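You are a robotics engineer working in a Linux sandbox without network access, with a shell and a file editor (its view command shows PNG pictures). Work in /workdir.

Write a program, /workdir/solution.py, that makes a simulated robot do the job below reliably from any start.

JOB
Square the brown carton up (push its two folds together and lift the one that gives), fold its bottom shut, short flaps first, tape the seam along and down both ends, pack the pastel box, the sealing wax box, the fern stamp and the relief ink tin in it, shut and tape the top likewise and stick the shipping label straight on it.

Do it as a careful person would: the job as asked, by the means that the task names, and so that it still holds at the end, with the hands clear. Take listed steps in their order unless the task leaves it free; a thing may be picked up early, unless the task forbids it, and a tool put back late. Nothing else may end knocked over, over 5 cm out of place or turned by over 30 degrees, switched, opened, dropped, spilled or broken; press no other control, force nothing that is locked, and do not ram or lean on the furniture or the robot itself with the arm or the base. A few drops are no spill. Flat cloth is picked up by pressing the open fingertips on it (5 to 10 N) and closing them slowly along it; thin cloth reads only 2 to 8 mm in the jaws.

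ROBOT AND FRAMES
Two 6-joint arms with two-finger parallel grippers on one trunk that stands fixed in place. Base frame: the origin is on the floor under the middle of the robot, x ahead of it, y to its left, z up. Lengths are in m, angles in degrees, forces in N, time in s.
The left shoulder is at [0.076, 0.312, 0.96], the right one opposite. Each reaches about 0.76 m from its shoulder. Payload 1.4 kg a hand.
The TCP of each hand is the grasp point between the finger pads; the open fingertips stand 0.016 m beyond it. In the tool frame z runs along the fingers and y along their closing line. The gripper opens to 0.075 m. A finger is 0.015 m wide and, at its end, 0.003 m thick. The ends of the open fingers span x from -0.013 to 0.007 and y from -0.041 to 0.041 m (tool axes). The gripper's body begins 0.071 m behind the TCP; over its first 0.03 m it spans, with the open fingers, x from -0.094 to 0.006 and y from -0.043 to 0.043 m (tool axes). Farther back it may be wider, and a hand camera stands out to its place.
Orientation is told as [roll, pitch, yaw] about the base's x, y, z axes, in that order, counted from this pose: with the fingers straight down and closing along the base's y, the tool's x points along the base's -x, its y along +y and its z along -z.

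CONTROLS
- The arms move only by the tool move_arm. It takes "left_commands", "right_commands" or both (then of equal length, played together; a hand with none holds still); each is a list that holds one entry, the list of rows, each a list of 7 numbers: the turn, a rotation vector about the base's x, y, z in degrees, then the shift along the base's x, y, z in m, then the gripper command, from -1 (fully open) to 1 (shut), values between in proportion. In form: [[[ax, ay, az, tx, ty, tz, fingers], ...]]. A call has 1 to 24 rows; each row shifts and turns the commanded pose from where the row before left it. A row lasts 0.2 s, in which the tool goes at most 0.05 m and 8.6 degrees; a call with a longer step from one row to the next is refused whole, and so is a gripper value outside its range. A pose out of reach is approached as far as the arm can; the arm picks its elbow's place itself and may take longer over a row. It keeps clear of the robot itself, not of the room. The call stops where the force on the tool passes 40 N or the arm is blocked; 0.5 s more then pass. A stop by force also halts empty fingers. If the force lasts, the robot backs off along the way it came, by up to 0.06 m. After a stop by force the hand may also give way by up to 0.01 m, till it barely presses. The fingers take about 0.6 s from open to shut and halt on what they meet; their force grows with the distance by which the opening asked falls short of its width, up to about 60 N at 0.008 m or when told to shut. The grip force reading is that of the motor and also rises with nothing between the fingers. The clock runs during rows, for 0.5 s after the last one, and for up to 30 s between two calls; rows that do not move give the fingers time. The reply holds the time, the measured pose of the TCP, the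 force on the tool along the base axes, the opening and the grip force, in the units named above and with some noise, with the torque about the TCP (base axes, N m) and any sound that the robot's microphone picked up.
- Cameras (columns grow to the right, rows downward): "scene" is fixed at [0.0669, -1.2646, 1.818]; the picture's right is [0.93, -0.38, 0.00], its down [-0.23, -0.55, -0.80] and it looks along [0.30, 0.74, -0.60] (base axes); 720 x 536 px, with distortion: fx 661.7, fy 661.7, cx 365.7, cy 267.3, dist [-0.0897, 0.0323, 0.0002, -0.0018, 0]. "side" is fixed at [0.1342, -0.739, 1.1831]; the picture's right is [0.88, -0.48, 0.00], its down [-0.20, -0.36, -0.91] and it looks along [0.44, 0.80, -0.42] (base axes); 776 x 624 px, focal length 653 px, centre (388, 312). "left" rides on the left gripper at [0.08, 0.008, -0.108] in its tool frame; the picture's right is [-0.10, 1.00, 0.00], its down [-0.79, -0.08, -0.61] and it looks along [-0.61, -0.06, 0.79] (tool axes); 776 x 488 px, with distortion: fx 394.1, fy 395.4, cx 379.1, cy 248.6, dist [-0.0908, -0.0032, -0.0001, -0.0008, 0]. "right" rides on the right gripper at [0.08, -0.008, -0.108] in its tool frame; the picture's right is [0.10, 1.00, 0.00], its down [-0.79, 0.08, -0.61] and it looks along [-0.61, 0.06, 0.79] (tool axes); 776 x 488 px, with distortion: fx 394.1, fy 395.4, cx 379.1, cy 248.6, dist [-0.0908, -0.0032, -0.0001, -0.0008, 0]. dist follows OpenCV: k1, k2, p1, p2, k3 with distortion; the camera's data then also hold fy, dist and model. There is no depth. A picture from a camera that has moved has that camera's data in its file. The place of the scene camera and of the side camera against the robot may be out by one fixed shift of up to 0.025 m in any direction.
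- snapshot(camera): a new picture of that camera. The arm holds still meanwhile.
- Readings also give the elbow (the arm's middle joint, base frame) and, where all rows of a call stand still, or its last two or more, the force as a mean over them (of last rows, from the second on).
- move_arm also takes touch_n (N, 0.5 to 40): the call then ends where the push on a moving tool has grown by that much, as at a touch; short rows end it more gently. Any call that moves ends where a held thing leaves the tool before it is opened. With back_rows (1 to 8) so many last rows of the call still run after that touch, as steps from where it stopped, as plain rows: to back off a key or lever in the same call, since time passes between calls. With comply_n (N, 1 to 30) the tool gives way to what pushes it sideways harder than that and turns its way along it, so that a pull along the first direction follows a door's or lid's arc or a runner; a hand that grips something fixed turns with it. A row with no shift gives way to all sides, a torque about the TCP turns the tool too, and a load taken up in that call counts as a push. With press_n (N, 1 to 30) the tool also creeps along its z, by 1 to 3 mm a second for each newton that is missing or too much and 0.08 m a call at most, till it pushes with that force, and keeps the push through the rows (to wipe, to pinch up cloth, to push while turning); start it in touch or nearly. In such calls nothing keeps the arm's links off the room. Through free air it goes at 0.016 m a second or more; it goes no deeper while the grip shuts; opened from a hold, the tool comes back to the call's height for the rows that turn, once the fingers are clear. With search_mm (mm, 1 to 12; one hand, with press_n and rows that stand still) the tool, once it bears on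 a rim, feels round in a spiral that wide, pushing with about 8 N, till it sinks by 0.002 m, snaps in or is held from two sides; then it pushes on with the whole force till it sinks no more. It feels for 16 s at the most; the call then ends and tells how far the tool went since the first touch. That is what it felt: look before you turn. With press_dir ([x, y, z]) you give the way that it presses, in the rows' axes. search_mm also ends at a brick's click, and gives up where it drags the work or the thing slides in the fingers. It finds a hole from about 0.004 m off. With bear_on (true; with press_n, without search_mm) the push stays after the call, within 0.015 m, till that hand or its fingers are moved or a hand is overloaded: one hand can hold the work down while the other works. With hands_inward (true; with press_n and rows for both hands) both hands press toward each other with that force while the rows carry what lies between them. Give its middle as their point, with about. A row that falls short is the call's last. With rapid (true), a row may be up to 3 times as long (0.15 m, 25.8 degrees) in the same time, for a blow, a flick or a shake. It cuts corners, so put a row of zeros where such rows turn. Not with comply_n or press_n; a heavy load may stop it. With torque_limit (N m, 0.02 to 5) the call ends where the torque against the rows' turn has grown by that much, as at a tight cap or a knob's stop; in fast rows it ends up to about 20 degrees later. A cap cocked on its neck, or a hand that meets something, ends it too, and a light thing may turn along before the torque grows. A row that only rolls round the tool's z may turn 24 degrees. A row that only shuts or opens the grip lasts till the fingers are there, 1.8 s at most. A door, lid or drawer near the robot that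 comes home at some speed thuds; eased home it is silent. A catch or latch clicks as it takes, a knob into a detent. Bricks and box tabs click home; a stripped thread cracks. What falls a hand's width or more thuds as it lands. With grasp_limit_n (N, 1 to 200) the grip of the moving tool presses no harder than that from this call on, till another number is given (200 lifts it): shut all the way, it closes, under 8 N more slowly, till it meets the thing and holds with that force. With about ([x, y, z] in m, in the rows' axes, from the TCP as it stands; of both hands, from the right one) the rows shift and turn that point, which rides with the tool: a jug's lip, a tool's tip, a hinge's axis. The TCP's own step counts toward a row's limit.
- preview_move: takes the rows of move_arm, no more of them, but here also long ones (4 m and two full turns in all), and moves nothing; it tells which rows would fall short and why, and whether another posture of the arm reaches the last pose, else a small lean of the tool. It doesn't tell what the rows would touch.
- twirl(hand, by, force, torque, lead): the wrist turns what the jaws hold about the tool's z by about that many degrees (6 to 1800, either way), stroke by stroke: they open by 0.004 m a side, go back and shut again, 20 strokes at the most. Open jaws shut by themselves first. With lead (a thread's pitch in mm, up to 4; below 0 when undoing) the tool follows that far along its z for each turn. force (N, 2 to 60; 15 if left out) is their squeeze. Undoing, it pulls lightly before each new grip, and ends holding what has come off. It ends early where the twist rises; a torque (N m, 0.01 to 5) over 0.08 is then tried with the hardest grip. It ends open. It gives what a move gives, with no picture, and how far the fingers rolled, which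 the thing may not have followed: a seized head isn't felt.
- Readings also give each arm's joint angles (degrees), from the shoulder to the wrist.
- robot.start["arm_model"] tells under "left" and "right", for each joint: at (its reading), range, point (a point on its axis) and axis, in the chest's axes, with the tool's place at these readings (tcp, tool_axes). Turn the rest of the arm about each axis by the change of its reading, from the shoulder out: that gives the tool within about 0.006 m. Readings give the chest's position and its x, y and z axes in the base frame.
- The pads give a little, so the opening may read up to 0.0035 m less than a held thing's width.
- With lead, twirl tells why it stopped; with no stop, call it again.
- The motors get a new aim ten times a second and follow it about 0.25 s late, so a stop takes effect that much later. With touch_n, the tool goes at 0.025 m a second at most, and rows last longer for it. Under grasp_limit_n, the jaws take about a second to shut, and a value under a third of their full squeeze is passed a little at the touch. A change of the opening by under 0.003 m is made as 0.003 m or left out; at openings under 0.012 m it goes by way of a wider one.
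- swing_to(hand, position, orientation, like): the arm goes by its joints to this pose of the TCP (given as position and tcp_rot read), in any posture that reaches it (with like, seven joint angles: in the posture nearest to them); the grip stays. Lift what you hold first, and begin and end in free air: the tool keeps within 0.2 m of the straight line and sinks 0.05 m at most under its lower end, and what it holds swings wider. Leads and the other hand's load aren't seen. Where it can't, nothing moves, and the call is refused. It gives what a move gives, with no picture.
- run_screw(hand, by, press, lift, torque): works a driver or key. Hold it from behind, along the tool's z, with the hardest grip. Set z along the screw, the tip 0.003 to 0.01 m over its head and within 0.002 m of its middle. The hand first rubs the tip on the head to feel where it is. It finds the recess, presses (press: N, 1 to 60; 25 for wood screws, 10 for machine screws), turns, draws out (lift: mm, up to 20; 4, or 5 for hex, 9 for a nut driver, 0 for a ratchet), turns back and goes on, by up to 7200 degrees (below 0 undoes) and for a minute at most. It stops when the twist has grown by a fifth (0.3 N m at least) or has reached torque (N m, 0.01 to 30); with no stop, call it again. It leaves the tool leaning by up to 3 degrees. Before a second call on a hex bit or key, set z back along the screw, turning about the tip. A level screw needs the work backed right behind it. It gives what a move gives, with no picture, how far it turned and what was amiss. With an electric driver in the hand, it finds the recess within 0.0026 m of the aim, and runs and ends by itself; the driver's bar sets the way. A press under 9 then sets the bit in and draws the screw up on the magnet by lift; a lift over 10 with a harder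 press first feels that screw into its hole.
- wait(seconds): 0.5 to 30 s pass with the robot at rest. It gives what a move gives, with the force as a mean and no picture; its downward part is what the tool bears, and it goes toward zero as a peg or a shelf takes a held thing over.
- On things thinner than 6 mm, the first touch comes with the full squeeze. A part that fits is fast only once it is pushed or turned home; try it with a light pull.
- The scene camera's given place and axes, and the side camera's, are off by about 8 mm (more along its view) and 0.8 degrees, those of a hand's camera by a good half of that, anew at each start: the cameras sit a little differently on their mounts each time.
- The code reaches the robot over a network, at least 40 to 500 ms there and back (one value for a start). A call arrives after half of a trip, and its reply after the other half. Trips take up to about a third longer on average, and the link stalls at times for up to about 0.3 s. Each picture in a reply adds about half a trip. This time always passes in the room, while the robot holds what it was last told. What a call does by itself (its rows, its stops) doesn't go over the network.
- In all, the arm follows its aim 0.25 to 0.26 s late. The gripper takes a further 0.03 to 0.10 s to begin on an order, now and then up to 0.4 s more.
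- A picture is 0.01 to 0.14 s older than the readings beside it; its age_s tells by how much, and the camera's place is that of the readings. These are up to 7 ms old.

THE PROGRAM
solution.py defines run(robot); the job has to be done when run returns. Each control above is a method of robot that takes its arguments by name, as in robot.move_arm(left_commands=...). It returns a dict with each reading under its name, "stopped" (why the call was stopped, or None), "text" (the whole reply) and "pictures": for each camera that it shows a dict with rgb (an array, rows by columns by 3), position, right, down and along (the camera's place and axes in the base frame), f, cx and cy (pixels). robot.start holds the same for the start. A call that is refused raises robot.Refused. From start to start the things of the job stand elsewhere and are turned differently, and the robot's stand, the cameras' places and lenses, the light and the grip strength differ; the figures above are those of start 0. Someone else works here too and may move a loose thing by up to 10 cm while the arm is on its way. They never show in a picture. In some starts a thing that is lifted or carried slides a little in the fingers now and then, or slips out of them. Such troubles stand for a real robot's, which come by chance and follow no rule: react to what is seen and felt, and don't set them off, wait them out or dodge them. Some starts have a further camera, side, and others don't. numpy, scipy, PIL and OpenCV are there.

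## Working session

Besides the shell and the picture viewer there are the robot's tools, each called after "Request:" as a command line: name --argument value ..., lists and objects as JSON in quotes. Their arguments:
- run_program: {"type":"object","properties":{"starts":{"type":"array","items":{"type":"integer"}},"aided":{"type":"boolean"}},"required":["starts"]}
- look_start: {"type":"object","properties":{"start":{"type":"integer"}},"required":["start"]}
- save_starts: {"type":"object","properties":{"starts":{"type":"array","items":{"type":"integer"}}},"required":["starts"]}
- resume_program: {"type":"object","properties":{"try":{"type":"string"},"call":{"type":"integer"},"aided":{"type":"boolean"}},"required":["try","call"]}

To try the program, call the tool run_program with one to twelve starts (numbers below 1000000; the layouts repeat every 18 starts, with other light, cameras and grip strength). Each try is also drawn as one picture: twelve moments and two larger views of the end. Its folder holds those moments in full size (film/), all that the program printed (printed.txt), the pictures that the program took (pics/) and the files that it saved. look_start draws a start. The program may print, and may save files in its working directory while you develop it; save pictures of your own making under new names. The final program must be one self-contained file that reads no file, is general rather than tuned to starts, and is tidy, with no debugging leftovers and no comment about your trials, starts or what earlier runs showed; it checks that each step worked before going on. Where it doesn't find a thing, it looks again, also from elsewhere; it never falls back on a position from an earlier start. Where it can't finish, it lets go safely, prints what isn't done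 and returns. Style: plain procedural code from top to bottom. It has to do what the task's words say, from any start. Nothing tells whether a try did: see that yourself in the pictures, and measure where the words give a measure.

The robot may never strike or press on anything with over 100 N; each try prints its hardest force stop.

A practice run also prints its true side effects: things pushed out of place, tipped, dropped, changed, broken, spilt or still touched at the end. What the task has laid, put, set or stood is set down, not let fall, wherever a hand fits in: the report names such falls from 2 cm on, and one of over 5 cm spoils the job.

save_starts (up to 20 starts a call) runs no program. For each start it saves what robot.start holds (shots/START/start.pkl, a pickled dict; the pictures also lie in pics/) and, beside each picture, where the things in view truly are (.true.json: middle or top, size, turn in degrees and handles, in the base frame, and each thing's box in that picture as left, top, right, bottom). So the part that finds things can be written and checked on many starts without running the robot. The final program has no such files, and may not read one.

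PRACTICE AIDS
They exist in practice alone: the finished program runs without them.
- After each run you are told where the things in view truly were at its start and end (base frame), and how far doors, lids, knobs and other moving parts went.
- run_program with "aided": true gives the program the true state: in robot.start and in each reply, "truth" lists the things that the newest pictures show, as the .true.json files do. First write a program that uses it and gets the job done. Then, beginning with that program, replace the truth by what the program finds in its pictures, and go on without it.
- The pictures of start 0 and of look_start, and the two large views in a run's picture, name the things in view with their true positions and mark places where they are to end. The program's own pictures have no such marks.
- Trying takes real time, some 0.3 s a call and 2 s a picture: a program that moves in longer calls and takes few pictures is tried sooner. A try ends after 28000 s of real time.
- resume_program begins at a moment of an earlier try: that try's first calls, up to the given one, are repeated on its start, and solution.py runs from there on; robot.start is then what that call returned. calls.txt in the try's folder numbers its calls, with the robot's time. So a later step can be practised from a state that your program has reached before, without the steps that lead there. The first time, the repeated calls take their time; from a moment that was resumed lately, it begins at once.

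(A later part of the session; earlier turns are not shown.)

```bash
cd /workdir; cat p/5_carton.py | tail -n +200
```

```text
    spot, tipped, middle = tipping(start, end, foot, share, lift)
    P = vector(-0.106 - back, 0.7 * back - SHORT * cosd(square) - aside, 0.0718)
    R = about(Y, droop * max(0, 1 - 4 * share) - rise * max(0, 4 * share - 3)) @ about(Z, -heading) @ axes(X, Z)
    return place(spot, (apply(tipped, P) + middle, tipped @ R))


def stand_up(goal):
    """Takes the lying carton by its upper long flap and stands it on its far end."""
    if not g.carton["lying"]:
        return
    foot = carton_level({**g.carton, **STANDING})
    styles = options((25, 35, 45, 55, 65), (-0.08, -0.06, -0.03, 0), (0, 6, 12, 18), (0, 6, 12))

    def pose(*args):
        return flap_pose(g.carton["spot"], goal, foot, g.carton["square"], *args)

    stations = (0, 0, 0.055), (0,), (0.5, 0.012), (0.75, 0.012), (1, 0.012), (1, 0, 0.05)
    score = rate([{"left": pose(*styles, *station)} for station in stations], surroundings() + TABLE_TOP)
    heading, aside, droop, rise = styles
    style = best(styles.T, np.minimum(score, 8) - 0.2 * (droop + rise) - 0.02 * np.abs(heading - 40) + 10 * aside,
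                 "stand the carton up", -9)
    park("right")
    approach({"left": pose(*style, 0, 0, 0.055)}, {"left": 0.05})
    go(left=pose(*style, 0, 0, 0.045))
    settle("left", within=0.003)
    go(left=pose(*style, 0), step=0.015)
    go(jaws={"left": 0}, rows=4)
    holds("left", 0.001, 0.008)
    g.states = [{"lying": False, "spot": goal}, {}]
    go(left=[pose(*style, share, 0.012) for share in (0.1, 0.2, 0.33, 0.5, 0.66, 0.8, 0.9, 1)], step=0.025, turn=6)
    go(left=pose(*style, 1, -0.002), step=0.005)
    go(jaws={"left": 0.05}, rows=4)
    go(left=pose(*style, 1, 0, 0.05))
    locate_carton("left")
    if g.carton["lying"]:
        raise Trouble("the carton does not stand")


def clamp_pose(hand, P, lean, push=0, gap=0):
    """The pad of the open hand's outer finger on an end wall, abreast of a point of the carton's frame."""
    side = SIDE[hand]
    R = axes(vector(sind(lean), -0.65 * side, -cosd(lean)), Y)
    return with_point(P + side * (LONG + CARD + gap) * Y, R, (0, side * 0.0375, 0.016), -side * push * Y)


def transfer(stations, state):
    """Clamps the carton between both hands and takes it to a state through stations.

    A station is a spot, a point in its frame, and the lean of both hands or of each.
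    """
    def poses(spot, P, leans, push=0, gap=0, up=0):
        return {hand: place(spot, clamp_pose(hand, P + up * Z, lean, push, gap))
                for hand, lean in zip(SIDE, np.broadcast_to(leans, 2))}

    start, end = stations()[0], stations()[-1]
    approach(poses(*start, 0, 0.022, 0.015), dict.fromkeys(SIDE, 0.075))
    start, g.states = stations()[0], [state, {}]
    go(**poses(*start, 0, 0.012))
    settle(*SIDE, within=0.003)
    go(**poses(*start, 2), step=0.004, rows=4)
    go(**poses(*start, 5), rows=4)
    for station in stations()[1:]:
        go(**poses(*station, 5), step=0.012, turn=4)
    go(**poses(*end, 5, 0, -0.004), rows=2)
    go(**poses(*end), rows=4)
    for hand in SIDE:
        path = [poses(*end, 0, gap, up)[hand] for gap, up in ((0.013, 0.005), (0.022, 0.025), (0.03, 0.05))]
        go(**{hand: path[:1] + [pose for pose in path[1:] if ease(hand, pose) > -3]})
    locate_carton("left")


def clamp_fit(spots, hand, lean):
    """Scores of spots or leans for a hand that is to clamp the standing carton."""
    P = vector(-0.0483, 0, carton_level(g.carton) + 0.028)
    return suits(spots, [{hand: clamp_pose(hand, P + up * Z, lean, 0, gap)} for gap, up in ((0, 0), (0.022, 0.015))], 0.075)


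def slide_to(goal):
    """Slides the standing carton, its long flaps folded, to a spot near by."""
    def stations():
        return [(spot, vector(-0.0483, 0, carton_level(g.carton) + 0.028), leans)
                for spot in np.linspace(g.carton["spot"], goal, 4)]

    choices, ends = np.arange(0, 71, 5.0), np.array([g.carton["spot"], goal])[:, None]
    leans = [best(choices, clamp_fit(ends, hand, choices).min(0) - 0.02 * np.abs(choices - 35), "slide the carton", -8)
             for hand in SIDE]
    log("   leans", leans)
    transfer(stations, {"spot": goal})


def lying_stations(goal):
    """The way of the hands that take the lying carton to another spot."""
    start, P = g.carton["spot"], vector(0, 0, 0.122)
    first = P - 0.05 * cosd(g.carton["square"]) * Y
    return [(start + share * (goal - start), first + lift * Z, 26)
            for share, lift in ((0, 0), (0.05, 0.008), (0.5, 0.01), (1, 0.008), (1, 0))]


def toppling_stations(goal):
    """The way of the hands that lay the standing carton down on its far wall."""
    start, edge = beside(g.carton["spot"], SHORT + CARD, 0), beside(goal, -TUBE, 0)
    held = vector(-0.1218, 0, TUBE + 0.028)
    return [(start + share * (edge - start), about(Y, angle) @ held + lift * Z, lean) for share, angle, lift, lean in (
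        (0, 0, 0, 70), (0.05, 15, 0.004, 63), (0.3, 35, 0.012, 52), (0.65, 50, 0.012, 39), (1, 60, 0.01, 30),
        (1, 65, -0.002, 26), (1, 78, -0.002, 26), (1, 90, 0, 26))]


def lying_fit(spots):
    """Scores of spots as places from which the lying carton can be stood up."""
    styles, lying = options((30, 45, 60), (-0.08, -0.04), (5, 12), [0]), spots[:, None]
    moments = [{"left": flap_pose(lying, lying, TUBE, 90, *styles, 0, 0, back)} for back in (0, 0.055)]
    return rate(moments, surroundings() + TABLE_TOP).max(1)


def lying_spot(stations, wish, **state):
    """Where the carton, taken along the given stations, can lie to be stood up."""
    def clamping(spots):
        moments = [{hand: place(spot, clamp_pose(hand, P, lean)) for hand in SIDE}
                   for spot, P, lean in stations(spots)[:1:-2]]
        return rate(moments, surroundings() + TABLE_TOP, width=0.075)

    return choose_spot("lay the carton down", wish, range(-50, 1, 5), partial(room, overhang=0.04, **state), clamping,
                       lying_fit)


def standing_spot(wish, turns, foot, moments, width=0.03):
    """Where the carton can be stood, for moments in its frame."""
    return choose_spot("stand the carton", wish, turns, partial(room, **STANDING, foot=foot),
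                       partial(suits, moments=moments, width=width), *[tipping_room] * g.carton["lying"])


def flap_push(hand, kind, level, square, angle, width=None, gap=0, up=0, push=0):
    """The outer finger's pad on a hand's short or long flap, folded by an angle: pose, contact, hinge, way out."""
    side = SIDE[hand]
    if kind == "short":
        along = vector(sind(square), -cosd(square), 0)
        out = unit(Y + (np.cross(Z, along) - Y) * np.clip(1 - angle / 40, 0, 1))
        hinge = vector(0, side * (LONG + CARD / 2), level + SHORT_CREASE) + 0.012 * along
        along, lean = np.cross(out, Z), np.interp(angle, (20, 90), (42, 28))
        R = (about(Z, -side * np.interp(angle, (60, 115), (0, 50)))
             @ about(along, -side * np.interp(angle, (0, 60, 115), (8, 16, 4)))
             @ axes(along * sind(lean) - Z * cosd(lean), out))
    else:
        out, aside = X, np.interp(angle, (40, 70), (0.008, 0.014))
        hinge = vector(side * (SHORT + CARD / 2), side * aside, level + LONG_CREASE)
        R = about(Y, np.interp(angle, (0, 50, 90), (8, 20, 12))) @ leaning(-90, 52)
        R = R if hand == "left" else about(Y, -28) @ leaning(-90, 0)
    out = side * out
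    normal, width = out * cosd(angle) + Z * sind(angle), flap_jaws(hand, kind, angle) if width is None else width
    point = vector(np.clip(-0.03 * normal @ R[:, 0], -0.012, 0.007), round(R[:, 1] @ out) * width / 2, 0.016)
    gap += CARD / 2 + 0.02 * max(0, R[:, 2] @ normal)
    P = hinge + (0.057 if kind == "short" else 0.059) * (Z * cosd(angle) - out * sind(angle)) + gap * normal + up * Z
    slope = angle - np.interp(angle, (40, 65), (0, 12)) * (kind == "long" and hand == "left")
    return with_point(P, R, point, -push * (out * cosd(slope) + Z * sind(slope))), point, hinge, out


def flap_jaws(hand, kind, angle):
    """The opening at which the inner finger keeps clear of both flaps."""
    if kind == "short":
        return np.interp(angle, (45, 65, 95), (0.05, 0.04, 0))
    return np.interp(angle, (10, 40, 62, 75), (0.045, 0.03, 0.03, 0.03 * (hand == "left")))


def folding_moments(kind, foot):
    level = BODY if foot else TUBE
    return [{hand: flap_push(hand, kind, level, 90, angle, up=up)[0] for hand in SIDE}
            for angle, up in ((0, 0.04), (0, 0), (60, 0), (150 if kind == "short" else 30, 0))]


def swing_flaps(kind, goal, enough, seconds, states):
    """Folds both short or both long flaps in, following their give, and holds them till the creases have set.

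    The flaps go to the goal, or at least far enough, and may end in any of the states.  The near long flap leads.
    """
    level, square = carton_level(g.carton), g.carton["square"]
    jaws, angles = {hand: flap_jaws(hand, kind, 0) for hand in SIDE}, dict.fromkeys(SIDE, 0)

    def poses(angles, **options):
        return {hand: place(g.carton["spot"], flap_push(hand, kind, level, square, angles[hand], jaws[hand], **options)[0])
                for hand in SIDE}

    approach(poses(angles, gap=0.015, up=0.04), jaws)
    square, g.states = g.carton["square"], states
    settle(*SIDE, within=0.003)
    go(**poses(angles, gap=0.012), step=0.01)
    settle(*SIDE, within=0.003)
    go(**poses(dict.fromkeys(SIDE, 5), push=3), step=0.006)
    for _ in range(24):
        last, angles, pushes = angles, {}, {}
        for hand in SIDE:
            _, point, hinge, out = flap_push(hand, kind, level, square, last[hand], opening(hand))
            arm = within(g.carton["spot"], point_of(hand, point)) - hinge
            angles[hand] = np.degrees(np.arctan2(-arm @ out, arm[2])) + 2
            normal = about(Z, g.carton["spot"][2]) @ (out * cosd(angles[hand]) + Z * sind(angles[hand]))
            pushes[hand] = np.clip(-force(hand) @ normal, 2, 11 if kind == "short" else 8)
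        least = min(angles.values())
        log("      est", ints(angles.values()), ints(pushes.values()))
        if least > goal - 7 or least > enough and all(angles[hand] < last[hand] + 1.5 for hand in SIDE):
            break
        stride, moves = 11 if least < 40 else 16.5, {}
        jaws = {hand: flap_jaws(hand, kind, least if kind == "short" else angles[hand]) for hand in SIDE}
        for hand in SIDE:
            target = min(goal, angles[hand] + stride, least + stride + 8)
            if kind == "long" and hand == "left":
                target = min(target, max(angles["right"] + 6, 45))
            push = pushes[hand] * np.interp(angles[hand] - last[hand], (3, stride), (1.1, 0.85))
            moves[hand] = poses(dict.fromkeys(SIDE, target), push=push)[hand]
        go(**moves, jaws=jaws, step=0.008, rows=2)
    else:
        raise Trouble("the flaps do not fold")
    if kind == "short":
        go(**poses({hand: angles[hand] + 6 for hand in SIDE}, push=max(pushes.values()) + 1.5), rows=2)
    g.reply = g.robot.wait(seconds=seconds)
    return poses


def fold_short_flaps():
    states = [{"square": 90, "flaps": np.r_[g.carton["flaps"][:2], shorts]} for shorts in ((92, 92), (0, 92), (92, 0), (0, 0))]
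    poses, inward = swing_flaps("short", 152, 125, 15, states), dict.fromkeys(SIDE, 110)
    go(**poses(inward, up=0.045), step=0.02)
    go(**poses(inward, up=0.09))
    locate_carton("left")
    if min(g.carton["flaps"][2:]) < 60:
        raise Trouble("the short flaps do not stay down")


def long_folds(*pairs):
    """States of the carton with its near and its far long flap at pairs of angles."""
    return [{"flaps": np.r_[pair, 90.0, 90]} for pair in pairs]


def fold_long_flaps():
    swing_flaps("long", 100, 80, 8, long_folds((52, 52), (48, 24), (24, 48), (0, 40), (40, 0), (0, 0)))
    ahead = about(Z, g.carton["spot"][2]) @ X
    go(**{hand: [(measured(hand)[0] + up * (Z + 0.2 * side * ahead), g.want[hand][1]) for up in (0.01, 0.07)]
          for hand, side in SIDE.items()}, step=0.015)
    locate_carton("left")
    if min(g.carton["flaps"]) < 33:
        raise Trouble("the long flaps do not stay down")


def long_fold(side):
    """How far the near (-1) or the far (1) long flap is folded in."""
    return np.where(side > 0, g.carton["flaps"][1], g.carton["flaps"][0])


def pinch_pose(spot, side, aside, lean, back=0, lift=0):
    """The left hand on the near or the far long flap of the standing carton."""
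    folded = about(Y, -side * long_fold(side))
    R = folded @ leaning(-90, lean)
    P = vector(side * (SHORT + CARD / 2), aside, carton_level(g.carton) + LONG_CREASE + lift) + folded @ (0.055 * Z)
    return place(spot, (P - back * unit(R[..., 2] - folded @ Z), R))


def turn_to(goal):
    """Takes the standing carton by a long flap to another spot."""
    styles = options((1, -1), (-0.03, 0, 0.03), (20, 30, 40, 50))
    if norm((goal - g.carton["spot"]) * [1, 1, 0.004]) < 0.012:
        return
    spots = np.linspace(g.carton["spot"], goal, 3)
    score = rate([{"left": pinch_pose(spot, *styles, back)} for spot in spots for back in (0, 0.05)], surroundings())
    score = np.minimum(score, rate([{"left": pinch_pose(spots[0], *styles)}], carton_solids()[6:]) + 3)
    score -= 0.1 * long_fold(styles[0])
    style = best(styles.T, score - 30 * np.abs(styles[1]) - 0.05 * np.abs(styles[2] - 40), "turn the carton", -5)
    park("right")
    approach({"left": pinch_pose(spots[0], *style, 0.05)}, {"left": 0.04})
    settle("left", within=0.003)
    spots = np.linspace(g.carton["spot"], goal, 5)
    g.states = [{"spot": spot} for spot in spots[::-4]]
    go(left=pinch_pose(spots[0], *style), step=0.015)
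    go(jaws={"left": 0}, rows=4)
    holds("left", 0.001, 0.008)
    go(left=[pinch_pose(spot, *style, 0, 0.006) for spot in spots], step=0.02, turn=5)
    go(left=pinch_pose(goal, *style), rows=2)
    go(jaws={"left": 0.04}, rows=4)
    go(left=pinch_pose(goal, *style, 0.06))
    if locate_carton("left") > 0.025:
        raise Trouble("the carton has not come along")
```

```bash
cd /workdir; for s in 72 57 65 48; do echo "#### $s"; grep -nE "^==|RETRY" runs/083_start$s/log.txt | tail -22 | cut -c1-150; done; cat dev/lg
```

```text
#### 72
1:== 1 survey  t=0.0 real=0
48:== 2 clear_goods  t=93.3 real=326
72:== 3 ready_gun  t=164.1 real=425
87:== 4 square_up  t=184.3 real=461
148:== 5 lay_for_standing  t=269.3 real=649
150:== 6 stand_up  t=269.3 real=657
173:== 7 turn_to  t=312.1 real=760
174:== 8 fold_short_flaps  t=312.1 real=760
220:== 9 turn_to  t=376.0 real=917
241:== 10 fold_long_flaps  t=427.8 real=1022
288:== 11 tape_seam  t=477.9 real=1145
313:RETRY shut_and_tape a pose is out of reach
334:== 12 tape_seam  t=532.0 real=1251
358:RETRY shut_and_tape a pose is out of reach
379:== 13 tape_seam  t=574.1 real=1348
406:RETRY shut_and_tape a pose is out of reach
427:== 14 tape_seam  t=619.1 real=1443
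451:RETRY shut_and_tape a pose is out of reach
#### 57
453:== 12 slide_to  t=781.7 real=1747
481:== 13 tape_seam  t=816.9 real=1813
606:== 14 topple  t=968.9 real=2153
674:== 15 stand_up  t=1072.0 real=2354
697:== 16 pack pastel box t=1124.2 real=2433
719:== 17 pack sealing wax box t=1161.3 real=2495
741:== 18 pack fern stamp t=1191.0 real=2567
765:== 19 pack relief ink tin t=1222.6 real=2636
791:== 20 turn_to  t=1255.4 real=2713
815:== 21 fold_short_flaps  t=1283.1 real=2781
872:== 22 turn_to  t=1351.7 real=2969
893:== 23 fold_long_flaps  t=1398.0 real=3053
947:RETRY shut_and_tape the long flaps do not stay down
963:== 24 turn_to  t=1477.4 real=3218
964:== 25 fold_long_flaps  t=1477.4 real=3218
1009:RETRY shut_and_tape the long flaps do not stay down
1025:== 26 turn_to  t=1563.8 real=3368
1026:== 27 fold_long_flaps  t=1563.8 real=3368
1073:RETRY shut_and_tape the long flaps do not stay down
1089:== 28 turn_to  t=1652.5 real=3514
1090:== 29 fold_long_flaps  t=1652.5 real=3514
1136:RETRY shut_and_tape the long flaps do not stay down
#### 65
416:== 11 tape_seam  t=628.9 real=1527
537:== 12 topple  t=783.9 real=1859
600:== 13 stand_up  t=878.1 real=2065
627:== 14 pack pastel box t=919.6 real=2145
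652:== 15 pack sealing wax box t=957.4 real=2205
678:== 16 pack fern stamp t=986.8 real=2258
702:== 17 pack relief ink tin t=1015.5 real=2310
728:== 18 turn_to  t=1043.6 real=2367
752:== 19 fold_short_flaps  t=1071.2 real=2423
804:== 20 turn_to  t=1128.2 real=2594
829:== 21 fold_long_flaps  t=1181.6 real=2700
886:== 22 tape_seam  t=1234.7 real=2835
925:RETRY shut_and_tape the gun has slid in the fingers
952:== 23 slide_to  t=1333.9 real=3113
979:== 24 tape_seam  t=1372.3 real=3183
1010:RETRY shut_and_tape the carton has moved
1031:== 25 slide_to  t=1429.5 real=3295
1057:== 26 tape_seam  t=1458.1 real=3350
1088:RETRY shut_and_tape the carton has moved
1109:== 27 slide_to  t=1514.9 real=3453
1135:== 28 tape_seam  t=1544.1 real=3504
1164:RETRY shut_and_tape the carton has moved
#### 48
501:== 10 turn_to  t=724.9 real=1669
522:== 11 fold_long_flaps  t=779.0 real=1742
574:== 12 tape_seam  t=825.2 real=1845
695:== 13 topple  t=972.2 real=2135
757:== 14 stand_up  t=1063.2 real=2314
780:== 15 pack pastel box t=1107.4 real=2387
803:== 16 pack sealing wax box t=1139.6 real=2449
826:== 17 pack fern stamp t=1168.7 real=2519
849:== 18 pack relief ink tin t=1197.1 real=2581
874:== 19 turn_to  t=1222.6 real=2642
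896:== 20 fold_short_flaps  t=1248.3 real=2698
946:== 21 turn_to  t=1304.7 real=2832
967:== 22 fold_long_flaps  t=1351.5 real=2937
1021:== 23 tape_seam  t=1395.9 real=3073
1146:== 24 stick_label  t=1547.6 real=3372
1189:RETRY stick_label no way within reach to press the label
1203:== 25 stick_label  t=1600.7 real=3477
1219:RETRY stick_label a pose is out of reach
1233:== 26 stick_label  t=1615.8 real=3509
1249:RETRY stick_label a pose is out of reach
1263:== 27 stick_label  t=1631.2 real=3540
1279:RETRY stick_label a pose is out of reach
#!/bin/bash
# dev/lg run [from-step [to-step]]
grep -v -E 'shot|fit |^    [a-z~^]|^     *[~^]|^  File|^$' /workdir/runs/$1/log.txt | cut -c1-${W:-190} | awk -v a=${2:-0} -v b=${3:-999} '/^== [0-9]/{p=($2>=a&&$2<=b)} p'
```

```bash
cd /workdir; sed -n 236,358p runs/083_start72/log.txt | cut -c1-200
```

```text
   shot 50 right
   shot 51 scene
   fit [199   0 164] [141   0 152] 0.81
   fit [130   0 167] [14  0 35] 0.16
   LOCATED 448,-159,42 sq87 fl0,0,93,96 moved3 err -4,1,-0.1 th87
== 10 fold_long_flaps  t=427.8 real=1022
t436.8 L 486,-96,1008 e1,3,1/0 F1,-2,-1 m15 w44.5 
t439.7 R 396,-217,1014 e-1,-1,-3/1 F1,1,-1 m29 w44.5 
   shot 52 left
   shot 53 right
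   shot 54 scene
   fit [ 80 105 119] [ 38  75 110] 0.73
   fit [ 82 105 119] [ 40  76 111] 0.74
   LOCATED 447,-159,42 sq87 fl0,0,93,96 moved1 err -4,0,-0.1 th87
t445.6 L 488,-100,1011 e3,-1,4/1 F2,-2,-2 m15 w44.5 
t446.6 L 486,-100,1006 e0,-1,-1/0 F1,-1,-1 m15 w44.5 
t448.3 L 484,-100,964 e1,2,-3/0 F1,-1,-1 m22 w44.5 R 399,-216,976 e1,-1,-1/1 F1,2,-3 m38 w44.5 
t449.3 L 482,-100,963 e-1,1,-4/1 F0,0,0 m22 w44.5 
t450.2 L 482,-102,967 e-1,0,0/0 F1,-2,-1 m22 w44.5 
t451.5 L 468,-117,969 e-4,-3,0/1 F-1,-3,-1 m21 w44.8 R 414,-203,975 e3,0,-1/1 F2,2,-1 m39 w44.8  | c449,-164,842 psi43 th87 bb5 fb6
      est 10,8 3,3
t452.6 L 466,-121,967 e5,4,-2/1 F-2,-3,-1 m22 w44.8 R 421,-198,973 e-1,-4,-1/1 F3,4,-4 m39 w44.8  | c450,-164,841 psi43 th87 bb9 fb13
      est 15,16 4,6
t453.8 L 465,-122,966 e6,5,-1/2 F-3,-4,-2 m22 w42.2 R 427,-192,970 e1,-2,-1/1 F4,4,-4 m40 w41.9  | c451,-163,841 psi43 th87 bb12 fb22
      est 18,26 5,7
t454.9 L 462,-125,964 e4,3,-1/1 F-4,-5,-4 m22 w42.2 R 433,-187,963 e1,-2,0/1 F4,4,-5 m40 w37.1  | c451,-163,841 psi44 th87 bb16 fb33
      est 24,37 7,8
t456.0 L 454,-131,961 e-1,0,-1/1 F-5,-4,-4 m23 w38.4 R 436,-185,956 e2,-1,-2/1 F4,4,-5 m40 w31.4  | c449,-165,841 psi45 th88 bb26 fb44 ft3
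      est 37,45 7,7
t457.2 L 447,-135,953 e-3,-2,-1/1 F-3,-3,-4 m25 w31.7 R 442,-180,944 e1,0,-4/1 F3,2,-5 m40 w31.4  | c447,-166,841 psi45 th88 bb41 fb58 ft3
      est 51,59 6,6
t458.5 L 441,-141,947 e2,-3,9/2 F-2,-3,-6 m27 w31.7 R 447,-176,926 e-3,0,-4/1 F1,1,-5 m40 w31.0  | c447,-167,841 psi45 th88 bb49 fb77 ft4
      est 58,79 7,5
t460.0 L 427,-140,921 e-9,0,-7/2 F-2,-2,-5 m28 w31.4 R 440,-183,917 e-1,1,1/0 F1,0,-4 m44  | c447,-166,841 psi45 th88 bb77 fb80 ft4
      est 83,82 6,4
t461.3 L 430,-142,914 e-3,0,0/1 F0,-2,-6 m29 w31.4 R 443,-181,905 e1,2,5/1 F1,0,-7 m45  | c448,-165,841 psi45 th88 bb85
      est 89,94 6,7
t462.4 L 432,-142,908 e-2,0,5/1 F1,-2,-9 m30 w31.4 R 443,-182,904 e2,2,6/1 F0,0,-9 m45  | c448,-165,841 psi45 th88 
      est 95,94 8,8
t473.5 L 443,-131,974 e0,2,-3/0 F-1,1,1 m23 w31.4 R 432,-188,975 e-1,3,1/1 F0,-1,-1 m38  | c449,-164,841 psi45 th87 bb53 fb53
t477.9 L 380,-41,1099 e2,3,4/1 F0,-1,-1 m16 w31.4 
   shot 55 left
   shot 56 right
   shot 57 scene
   fit [184  80 116] [177  77 110] 0.96
   fit [205  59 121] [162  40 103] 0.79
   fit [193  95 118] [170  78 103] 0.86
   fit [175 125 125] [127  78 100] 0.72
   fit [189  64 122] [123  43  93] 0.69
   fit [180 109 131] [79 40 94] 0.51
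   LOCATED 444,-161,44 sq87 fl56,52,90,88 moved5 err -4,3,-0.9 th87
   spot tape the carton [ 0.45  -0.18  41.334] 3.111065448417183
== 11 tape_seam  t=477.9 real=1145
t495.2 R 428,-191,1021 e0,1,2/1 F1,1,-2 m38 
t499.2 R 508,-544,815 e1,-1,-1/1 F0,0,-1 m9 w59.8 
   shot 58 right
   gun fit [48] [48] [-0.121  0.414  0.002]
t502.0 R 512,-542,742 e1,-1,1/0 F0,0,-1 m11 w59.8 
t504.1 R 511,-541,738 e0,0,-3/0 F0,0,-1 m11 w21.8 
   shot 59 right
   roll shift 2.6000000000000885 0.5913539
t506.3 R 510,-543,805 e1,0,-1/0 F0,0,0 m10 w21.8 
t506.3 L 379,-40,1100 e1,3,4/0 F0,-2,-1 m16 w31.4 
FAIL Traceback (most recent call last):
  File "solution.py", line 1929, in shut_flaps
    travel(**pose(45, 0, 0.035))
    ~~~~~~^^^^^^^^^^^^^^^^^^^^^^
  File "solution.py", line 460, in travel
    go(**{hand: path[1:]}, by_joints=True, jaws={hand: (jaws or g.jaws).get(hand, g.jaws[hand])})
    ~~^^^^^^^^^^^^^^^^^^^^^^^^^^^^^^^^^^^^^^^^^^^^^^^^^^^^^^^^^^^^^^^^^^^^^^^^^^^^^^^^^^^^^^^^^^^
  File "solution.py", line 2373, in go
    try: _go(left, right, **k)
         ~~~^^^^^^^^^^^^^^^^^^
  File "solution.py", line 367, in go
    raise Trouble("a pose is out of reach")
<run_path>.Trouble: a pose is out of reach

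RETRY shut_and_tape a pose is out of reach
t507.6 L 379,-38,1103 e0,3,3/0 F0,-2,-1 m16 w31.4 
t508.9 L 379,-38,1103 e0,2,4/0 F0,-1,-1 m16 w43.5 
t511.0 L 379,1,1146 e0,3,0/0 F0,-1,-1 m7 w43.5 
t512.1 R 510,-542,806 e0,1,0/0 F0,0,0 m9 w21.8 
t514.2 R 492,-561,860 e0,0,1/0 F0,0,0 m5 w21.8 
t515.8 R 511,-541,808 e2,2,2/1 F0,0,0 m10 w21.8 
t517.1 R 512,-543,764 e3,0,3/0 F0,0,0 m12 w21.8 
t518.6 R 511,-542,742 e2,1,3/0 F0,0,0 m12 w21.8 
t519.9 R 507,-543,739 e-2,0,-2/1 F0,0,1 m12 w21.8 
t521.7 R 506,-543,738 e-3,0,-3/1 F0,0,1 m12 w59.8 
t523.2 R 508,-543,811 e-1,0,-5/1 F0,0,2 m9 w59.8 
t526.5 L 291,302,993 e1,2,3/0 F0,0,-3 m20 
t529.6 R 140,-516,992 e2,0,2/0 F0,0,-1 m17  | c449,-163,841 psi45 th87 fb53
t532.0 L 315,75,1109 e2,2,-2/1 F0,-2,-2 m11  | c449,-164,841 psi45 th87 bb53 fb53
   shot 60 left
   shot 61 right
   shot 62 scene
   fit [193   0 152] [184   0 145] 0.95
   LOCATED 444,-164,45 sq87 fl52,52,90,88 moved3 err -4,0,-0.4 th87
   spot tape the carton [ 0.45  -0.16  41.784] 3.013869567745042
== 12 tape_seam  t=532.0 real=1251
t542.4 R 513,-540,817 e2,1,1/0 F0,0,0 m8 w59.8 
   shot 63 right
   gun fit [50] [48] [0.285 0.413 0.036]
t545.3 R 507,-545,741 e1,-2,0/0 F1,0,-2 m12 w59.8 
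t547.4 R 506,-544,740 e0,-1,-1/0 F1,0,-2 m12 w21.8 
   shot 64 right
   roll shift 3.000000000000086 0.5948024
t549.5 R 506,-546,806 e2,-1,0/0 F0,0,0 m11 w21.8 
t549.5 L 315,74,1109 e2,1,-2/0 F0,-1,-1 m11 
FAIL Traceback (most recent call last):
  File "solution.py", line 1929, in shut_flaps
    travel(**pose(45, 0, 0.035))
    ~~~~~~^^^^^^^^^^^^^^^^^^^^^^
  File "solution.py", line 460, in travel
    go(**{hand: path[1:]}, by_joints=True, jaws={hand: (jaws or g.jaws).get(hand, g.jaws[hand])})
    ~~^^^^^^^^^^^^^^^^^^^^^^^^^^^^^^^^^^^^^^^^^^^^^^^^^^^^^^^^^^^^^^^^^^^^^^^^^^^^^^^^^^^^^^^^^^^
  File "solution.py", line 2373, in go
    try: _go(left, right, **k)
         ~~~^^^^^^^^^^^^^^^^^^
  File "solution.py", line 367, in go
    raise Trouble("a pose is out of reach")
<run_path>.Trouble: a pose is out of reach

RETRY shut_and_tape a pose is out of reach
```

```bash
cd /workdir; sed -n 870,1012p runs/083_start57/log.txt | grep -v "^      est\|^    [a-z~^]" | cut -c1-220
```

```text
   LOCATED 440,-56,1 sq92 fl0,0,92,93 moved7 err 2,1,0.7 th88
   spot tape the carton [ 0.47 -0.14 45.  ] 5.0
== 22 turn_to  t=1351.7 real=2969
t1376.2 R 289,-299,991 e-1,1,1/0 F0,0,0 m19 
t1380.7 L 368,-34,923 e0,2,-1/0 F0,-2,-2 m42 w39.9 
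   shot 150 left
   shot 151 right
   shot 152 scene
   fit [72 89 63] [60 81 63] 0.91
   LOCATED 441,-55,0 sq93 fl0,0,93,93 moved2 err 3,2,0.2 th88
t1385.3 L 369,-52,879 e-1,3,0/0 F0,-2,-2 m44 w39.9 
t1387.1 L 368,-52,878 e-1,3,-2/0 F0,-2,-2 m44 w2.5  | c439,-56,772 psi0 th88 
t1390.5 L 414,-188,879 e-5,3,-7/1 F0,1,2 m21 w2.5  | c465,-142,774 psi44 th88 
t1391.7 L 416,-188,878 e-4,3,-1/1 F1,-1,-1 m21 w2.5  | c466,-142,773 psi44 th88 
t1393.5 L 415,-188,877 e-4,3,-2/1 F1,-1,-1 m21 w39.7  | c466,-142,772 psi44 th88 
t1394.7 L 402,-170,935 e1,3,2/0 F0,0,0 m23 w39.7 
t1398.0 L 357,-40,1036 e-1,3,-1/1 F0,0,0 m11 w39.7 
   shot 153 left
   shot 154 right
   shot 155 scene
   fit [128 129  26] [119 117  23] 0.92
   fit [129  94  40] [48  1  3] 0.2
   LOCATED 469,-141,44 sq92 fl0,0,94,93 moved2 err 4,1,0.6 th88
== 23 fold_long_flaps  t=1398.0 real=3053
t1406.2 L 506,-77,938 e1,3,0/0 F1,-2,-2 m24 w44.5 
t1408.9 R 421,-199,945 e0,1,-3/0 F-1,-1,2 m45 w44.5 
   shot 156 left
   shot 157 right
   shot 158 scene
   fit [76 74 58] [43 37 41] 0.58
   fit [73 73 58] [43 36 50] 0.63
   LOCATED 465,-136,45 sq94 fl0,0,94,93 moved6 err -1,6,0.7 th88
t1414.8 L 506,-78,937 e1,2,-2/0 F1,-1,-1 m24 w44.5 R 421,-199,948 e0,1,0/0 F-1,-1,1 m45 w44.5 
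t1415.8 L 505,-81,938 e0,-1,-1/0 F0,-1,-1 m24 w44.5 
t1417.6 L 498,-77,899 e0,1,0/0 F1,-1,-1 m29 w44.5 R 419,-192,907 e0,1,-1/0 F0,0,0 m50 w44.5 
t1419.0 L 484,-91,899 e-3,-1,-2/1 F-1,-2,-1 m29 w44.7 R 432,-179,908 e1,3,0/1 F2,1,0 m48 w44.7  | c466,-142,773 psi44 th88 bt8 ft5
t1420.2 L 482,-94,898 e3,6,-2/1 F-2,-3,-2 m29 w44.9 R 437,-174,906 e-4,-2,1/0 F2,2,-1 m46 w44.7  | c466,-142,772 psi44 th88 bt14 ft8
t1421.5 L 479,-96,898 e3,6,-1/1 F-2,-5,-3 m30 w44.9 R 441,-170,903 e-4,-2,1/1 F3,3,-2 m46 w42.0  | c467,-141,772 psi44 th88 bt20 ft12
t1422.8 L 476,-99,896 e1,5,-1/1 F-4,-5,-3 m30 w41.4 R 446,-165,898 e-2,-1,0/1 F3,3,-2 m46 w39.3  | c466,-142,772 psi44 th88 bt28 ft17
t1424.1 L 468,-106,890 e-3,1,-3/1 F-5,-3,-2 m30 w37.8 R 451,-161,892 e-2,0,0/1 F3,2,-2 m45 w35.3  | c466,-142,772 psi45 th88 bt38 ft31
t1425.4 L 466,-107,886 e-2,2,0/1 F-3,-3,-3 m31 w30.9 R 455,-157,884 e-3,1,1/1 F2,1,-1 m45 w30.4  | c465,-143,772 psi45 th88 bt48 ft39
t1426.6 L 462,-111,881 e1,1,4/1 F-2,-3,-5 m32 w30.9 R 461,-151,872 e-4,3,2/1 F2,0,-2 m44 w30.2  | c465,-143,772 psi45 th88 bt61 ft45
t1428.3 L 456,-115,868 e1,1,3/1 F-2,-3,-6 m34 w30.9 R 462,-151,860 e-4,4,2/1 F1,0,-2 m45 w21.8  | c465,-143,772 psi45 th88 bt71 ft59
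t1429.7 L 443,-119,846 e-9,0,-7/1 F-2,0,-4 m34 w30.7 R 461,-154,844 e0,6,5/1 F0,-2,-2 m48  | c465,-142,772 psi45 th88 bt82 ft84
t1430.9 L 448,-120,843 e-2,-1,2/1 F0,0,-4 m35 w30.7 R 462,-154,835 e2,7,5/2 F-1,-2,-1 m48  | c465,-143,772 psi45 th88 ft87
t1432.1 L 452,-121,839 e1,-2,6/1 F0,0,-5 m35 w30.7 R 462,-154,834 e2,7,5/2 F-1,-2,-1 m48  | c465,-143,772 psi45 th88 
t1443.1 L 462,-109,906 e0,2,-3/1 F0,0,0 m30 w30.7 R 451,-160,904 e-1,3,-1/1 F-1,-2,2 m44  | c465,-143,772 psi45 th88 bt53 ft53
t1446.4 L 354,-37,1034 e0,2,-2/0 F0,0,0 m13 w30.7 
   shot 159 left
   shot 160 right
   shot 161 scene
   fit [107  73   0] [94 32  0] 0.7
   fit [126  51   0] [113  32   0] 0.82
   fit [127  72   0] [113  32   0] 0.73
   fit [106  55   0] [79 34  0] 0.7
   fit [109  57   0] [81 32  0] 0.68
   fit [88 64  0] [46 34  0] 0.53
   LOCATED 468,-142,45 sq93 fl49,24,90,90 moved7 err 3,0,-0.1 th88
FAIL Traceback (most recent call last):
  File "solution.py", line 2400, in wrapped
                ~~^^^^^^^^^
  File "solution.py", line 1700, in fold_long_flaps
<run_path>.Trouble: the long flaps do not stay down

RETRY shut_and_tape the long flaps do not stay down
t1459.6 L 353,-34,1035 e-1,3,0/1 F0,-1,-1 m13 w30.7 
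t1461.0 L 351,-33,1033 e-2,4,-2/1 F0,0,0 m13 w42.6 
t1463.1 L 354,-2,1085 e0,2,0/0 F0,-1,-1 m4 w42.6 
t1464.2 R 454,-158,906 e2,3,1/1 F-1,-1,2 m44 
t1465.6 R 454,-158,907 e2,3,1/1 F-1,-1,2 m44 w12.0 
t1467.6 R 436,-191,952 e0,2,-1/0 F-1,-2,3 m42 w12.0 
t1471.0 L 258,417,990 e-1,2,0/0 F0,0,1 m18 
t1473.7 R 289,-297,989 e-1,3,-1/0 F0,-1,2 m19 
t1477.4 L 405,-63,1072 e1,-1,-1/0 F0,0,0 m10 
   shot 162 left
   shot 163 right
   shot 164 scene
   fit [147 133  71] [129 113  67] 0.88
   LOCATED 469,-142,46 sq92 fl54,25,90,90 moved2 err 4,1,0.5 th88
   spot tape the carton [ 0.47 -0.14 45.  ] 5.0
== 24 turn_to  t=1477.4 real=3218
== 25 fold_long_flaps  t=1477.4 real=3218
t1498.3 L 502,-79,938 e-1,2,-1/0 F1,-1,-1 m24 w44.7  | c465,-142,772 psi45 th88 bt53 ft53
t1500.9 R 420,-200,945 e-1,2,-3/0 F-1,-1,2 m44 w44.9  | c465,-143,772 psi45 th88 bt53 ft53
   shot 165 left
   shot 166 right
   shot 167 scene
   fit [67 60 80] [38 38 73] 0.72
   fit [67 60 80] [38 38 73] 0.72
   LOCATED 464,-137,46 sq94 fl54,19,91,90 moved7 err -2,6,0.6 th88
t1507.1 R 422,-201,947 e0,1,-1/0 F-1,-1,2 m44 w44.9  | c465,-142,772 psi45 th88 bt53 ft53
t1508.9 L 495,-76,899 e0,2,1/0 F1,-1,-1 m30 w44.7 R 417,-194,906 e-1,1,-1/1 F0,-1,0 m50 w44.9  | c465,-143,772 psi45 th88 bt53 ft53
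t1510.3 L 470,-101,900 e-15,-11,-1/3 F-1,0,0 m30 w44.7 R 442,-176,913 e11,6,5/3 F-1,-1,2 m48 w44.9  | c465,-142,772 psi45 th88 bt53 ft53
t1511.9 L 458,-108,886 e-12,-2,-9/3 F0,-1,-1 m31 w38.6 R 451,-162,900 e6,5,-1/2 F-1,-2,2 m45 w40.9 
t1513.3 L 457,-108,879 e-9,1,-8/2 F0,-1,-1 m32 w29.8 R 456,-158,884 e2,2,-3/0 F0,-1,1 m45 w31.9  | c465,-142,772 psi45 th88 bt53 ft54
t1514.7 L 453,-112,871 e-5,2,-6/1 F0,-2,-2 m33 w29.8 R 463,-153,866 e-2,2,-2/0 F0,-1,0 m44 w28.8  | c465,-142,772 psi45 th88 bt67 ft60
t1516.1 L 447,-117,857 e-4,1,-1/1 F0,-2,-4 m35 w29.8 R 464,-155,848 e1,3,3/1 F0,-1,-1 m47 w9.5  | c466,-142,772 psi45 th88 bt81 ft74
t1517.5 L 447,-119,843 e-2,1,0/0 F0,-1,-5 m35 w29.6 R 463,-156,835 e4,6,5/2 F-1,-2,-2 m48  | c466,-142,772 psi46 th88 ft87
t1518.8 L 449,-118,840 e0,2,6/1 F2,-3,-7 m36 w29.6 R 463,-156,835 e4,6,5/2 F-1,-2,-2 m48  | c466,-142,772 psi46 th88 
t1529.8 L 458,-104,907 e-1,4,-2/0 F-1,0,1 m32 w29.6 R 453,-162,903 e-1,4,-2/1 F-1,-2,2 m44  | c466,-142,772 psi46 th88 bt53 ft53
t1533.0 L 350,-36,1037 e-1,3,1/0 F0,-1,0 m13 w29.6 
   shot 168 left
   shot 169 right
   shot 170 scene
   fit [107  72   0] [95 32  0] 0.71
   fit [127  51   0] [118  31   0] 0.84
   fit [128  72   0] [119  32   0] 0.76
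   fit [106  78   0] [80 33  0] 0.61
   fit [110  56   0] [87 31  0] 0.71
   fit [88 62  0] [48 33  0] 0.54
   LOCATED 469,-142,45 sq93 fl49,24,90,90 moved7 err 3,0,-0.1 th88
FAIL Traceback (most recent call last):
  File "solution.py", line 2400, in wrapped
                ~~^^^^^^^^^
  File "solution.py", line 1700, in fold_long_flaps
<run_path>.Trouble: the long flaps do not stay down

RETRY shut_and_tape the long flaps do not stay down
t1545.9 L 349,-34,1037 e-2,2,0/0 F0,0,1 m14 w29.6 
t1547.3 L 348,-32,1037 e-2,4,0/1 F0,-1,0 m14 w41.8 
t1549.3 L 350,6,1082 e-1,3,-2/1 F0,0,0 m5 w41.8 
```

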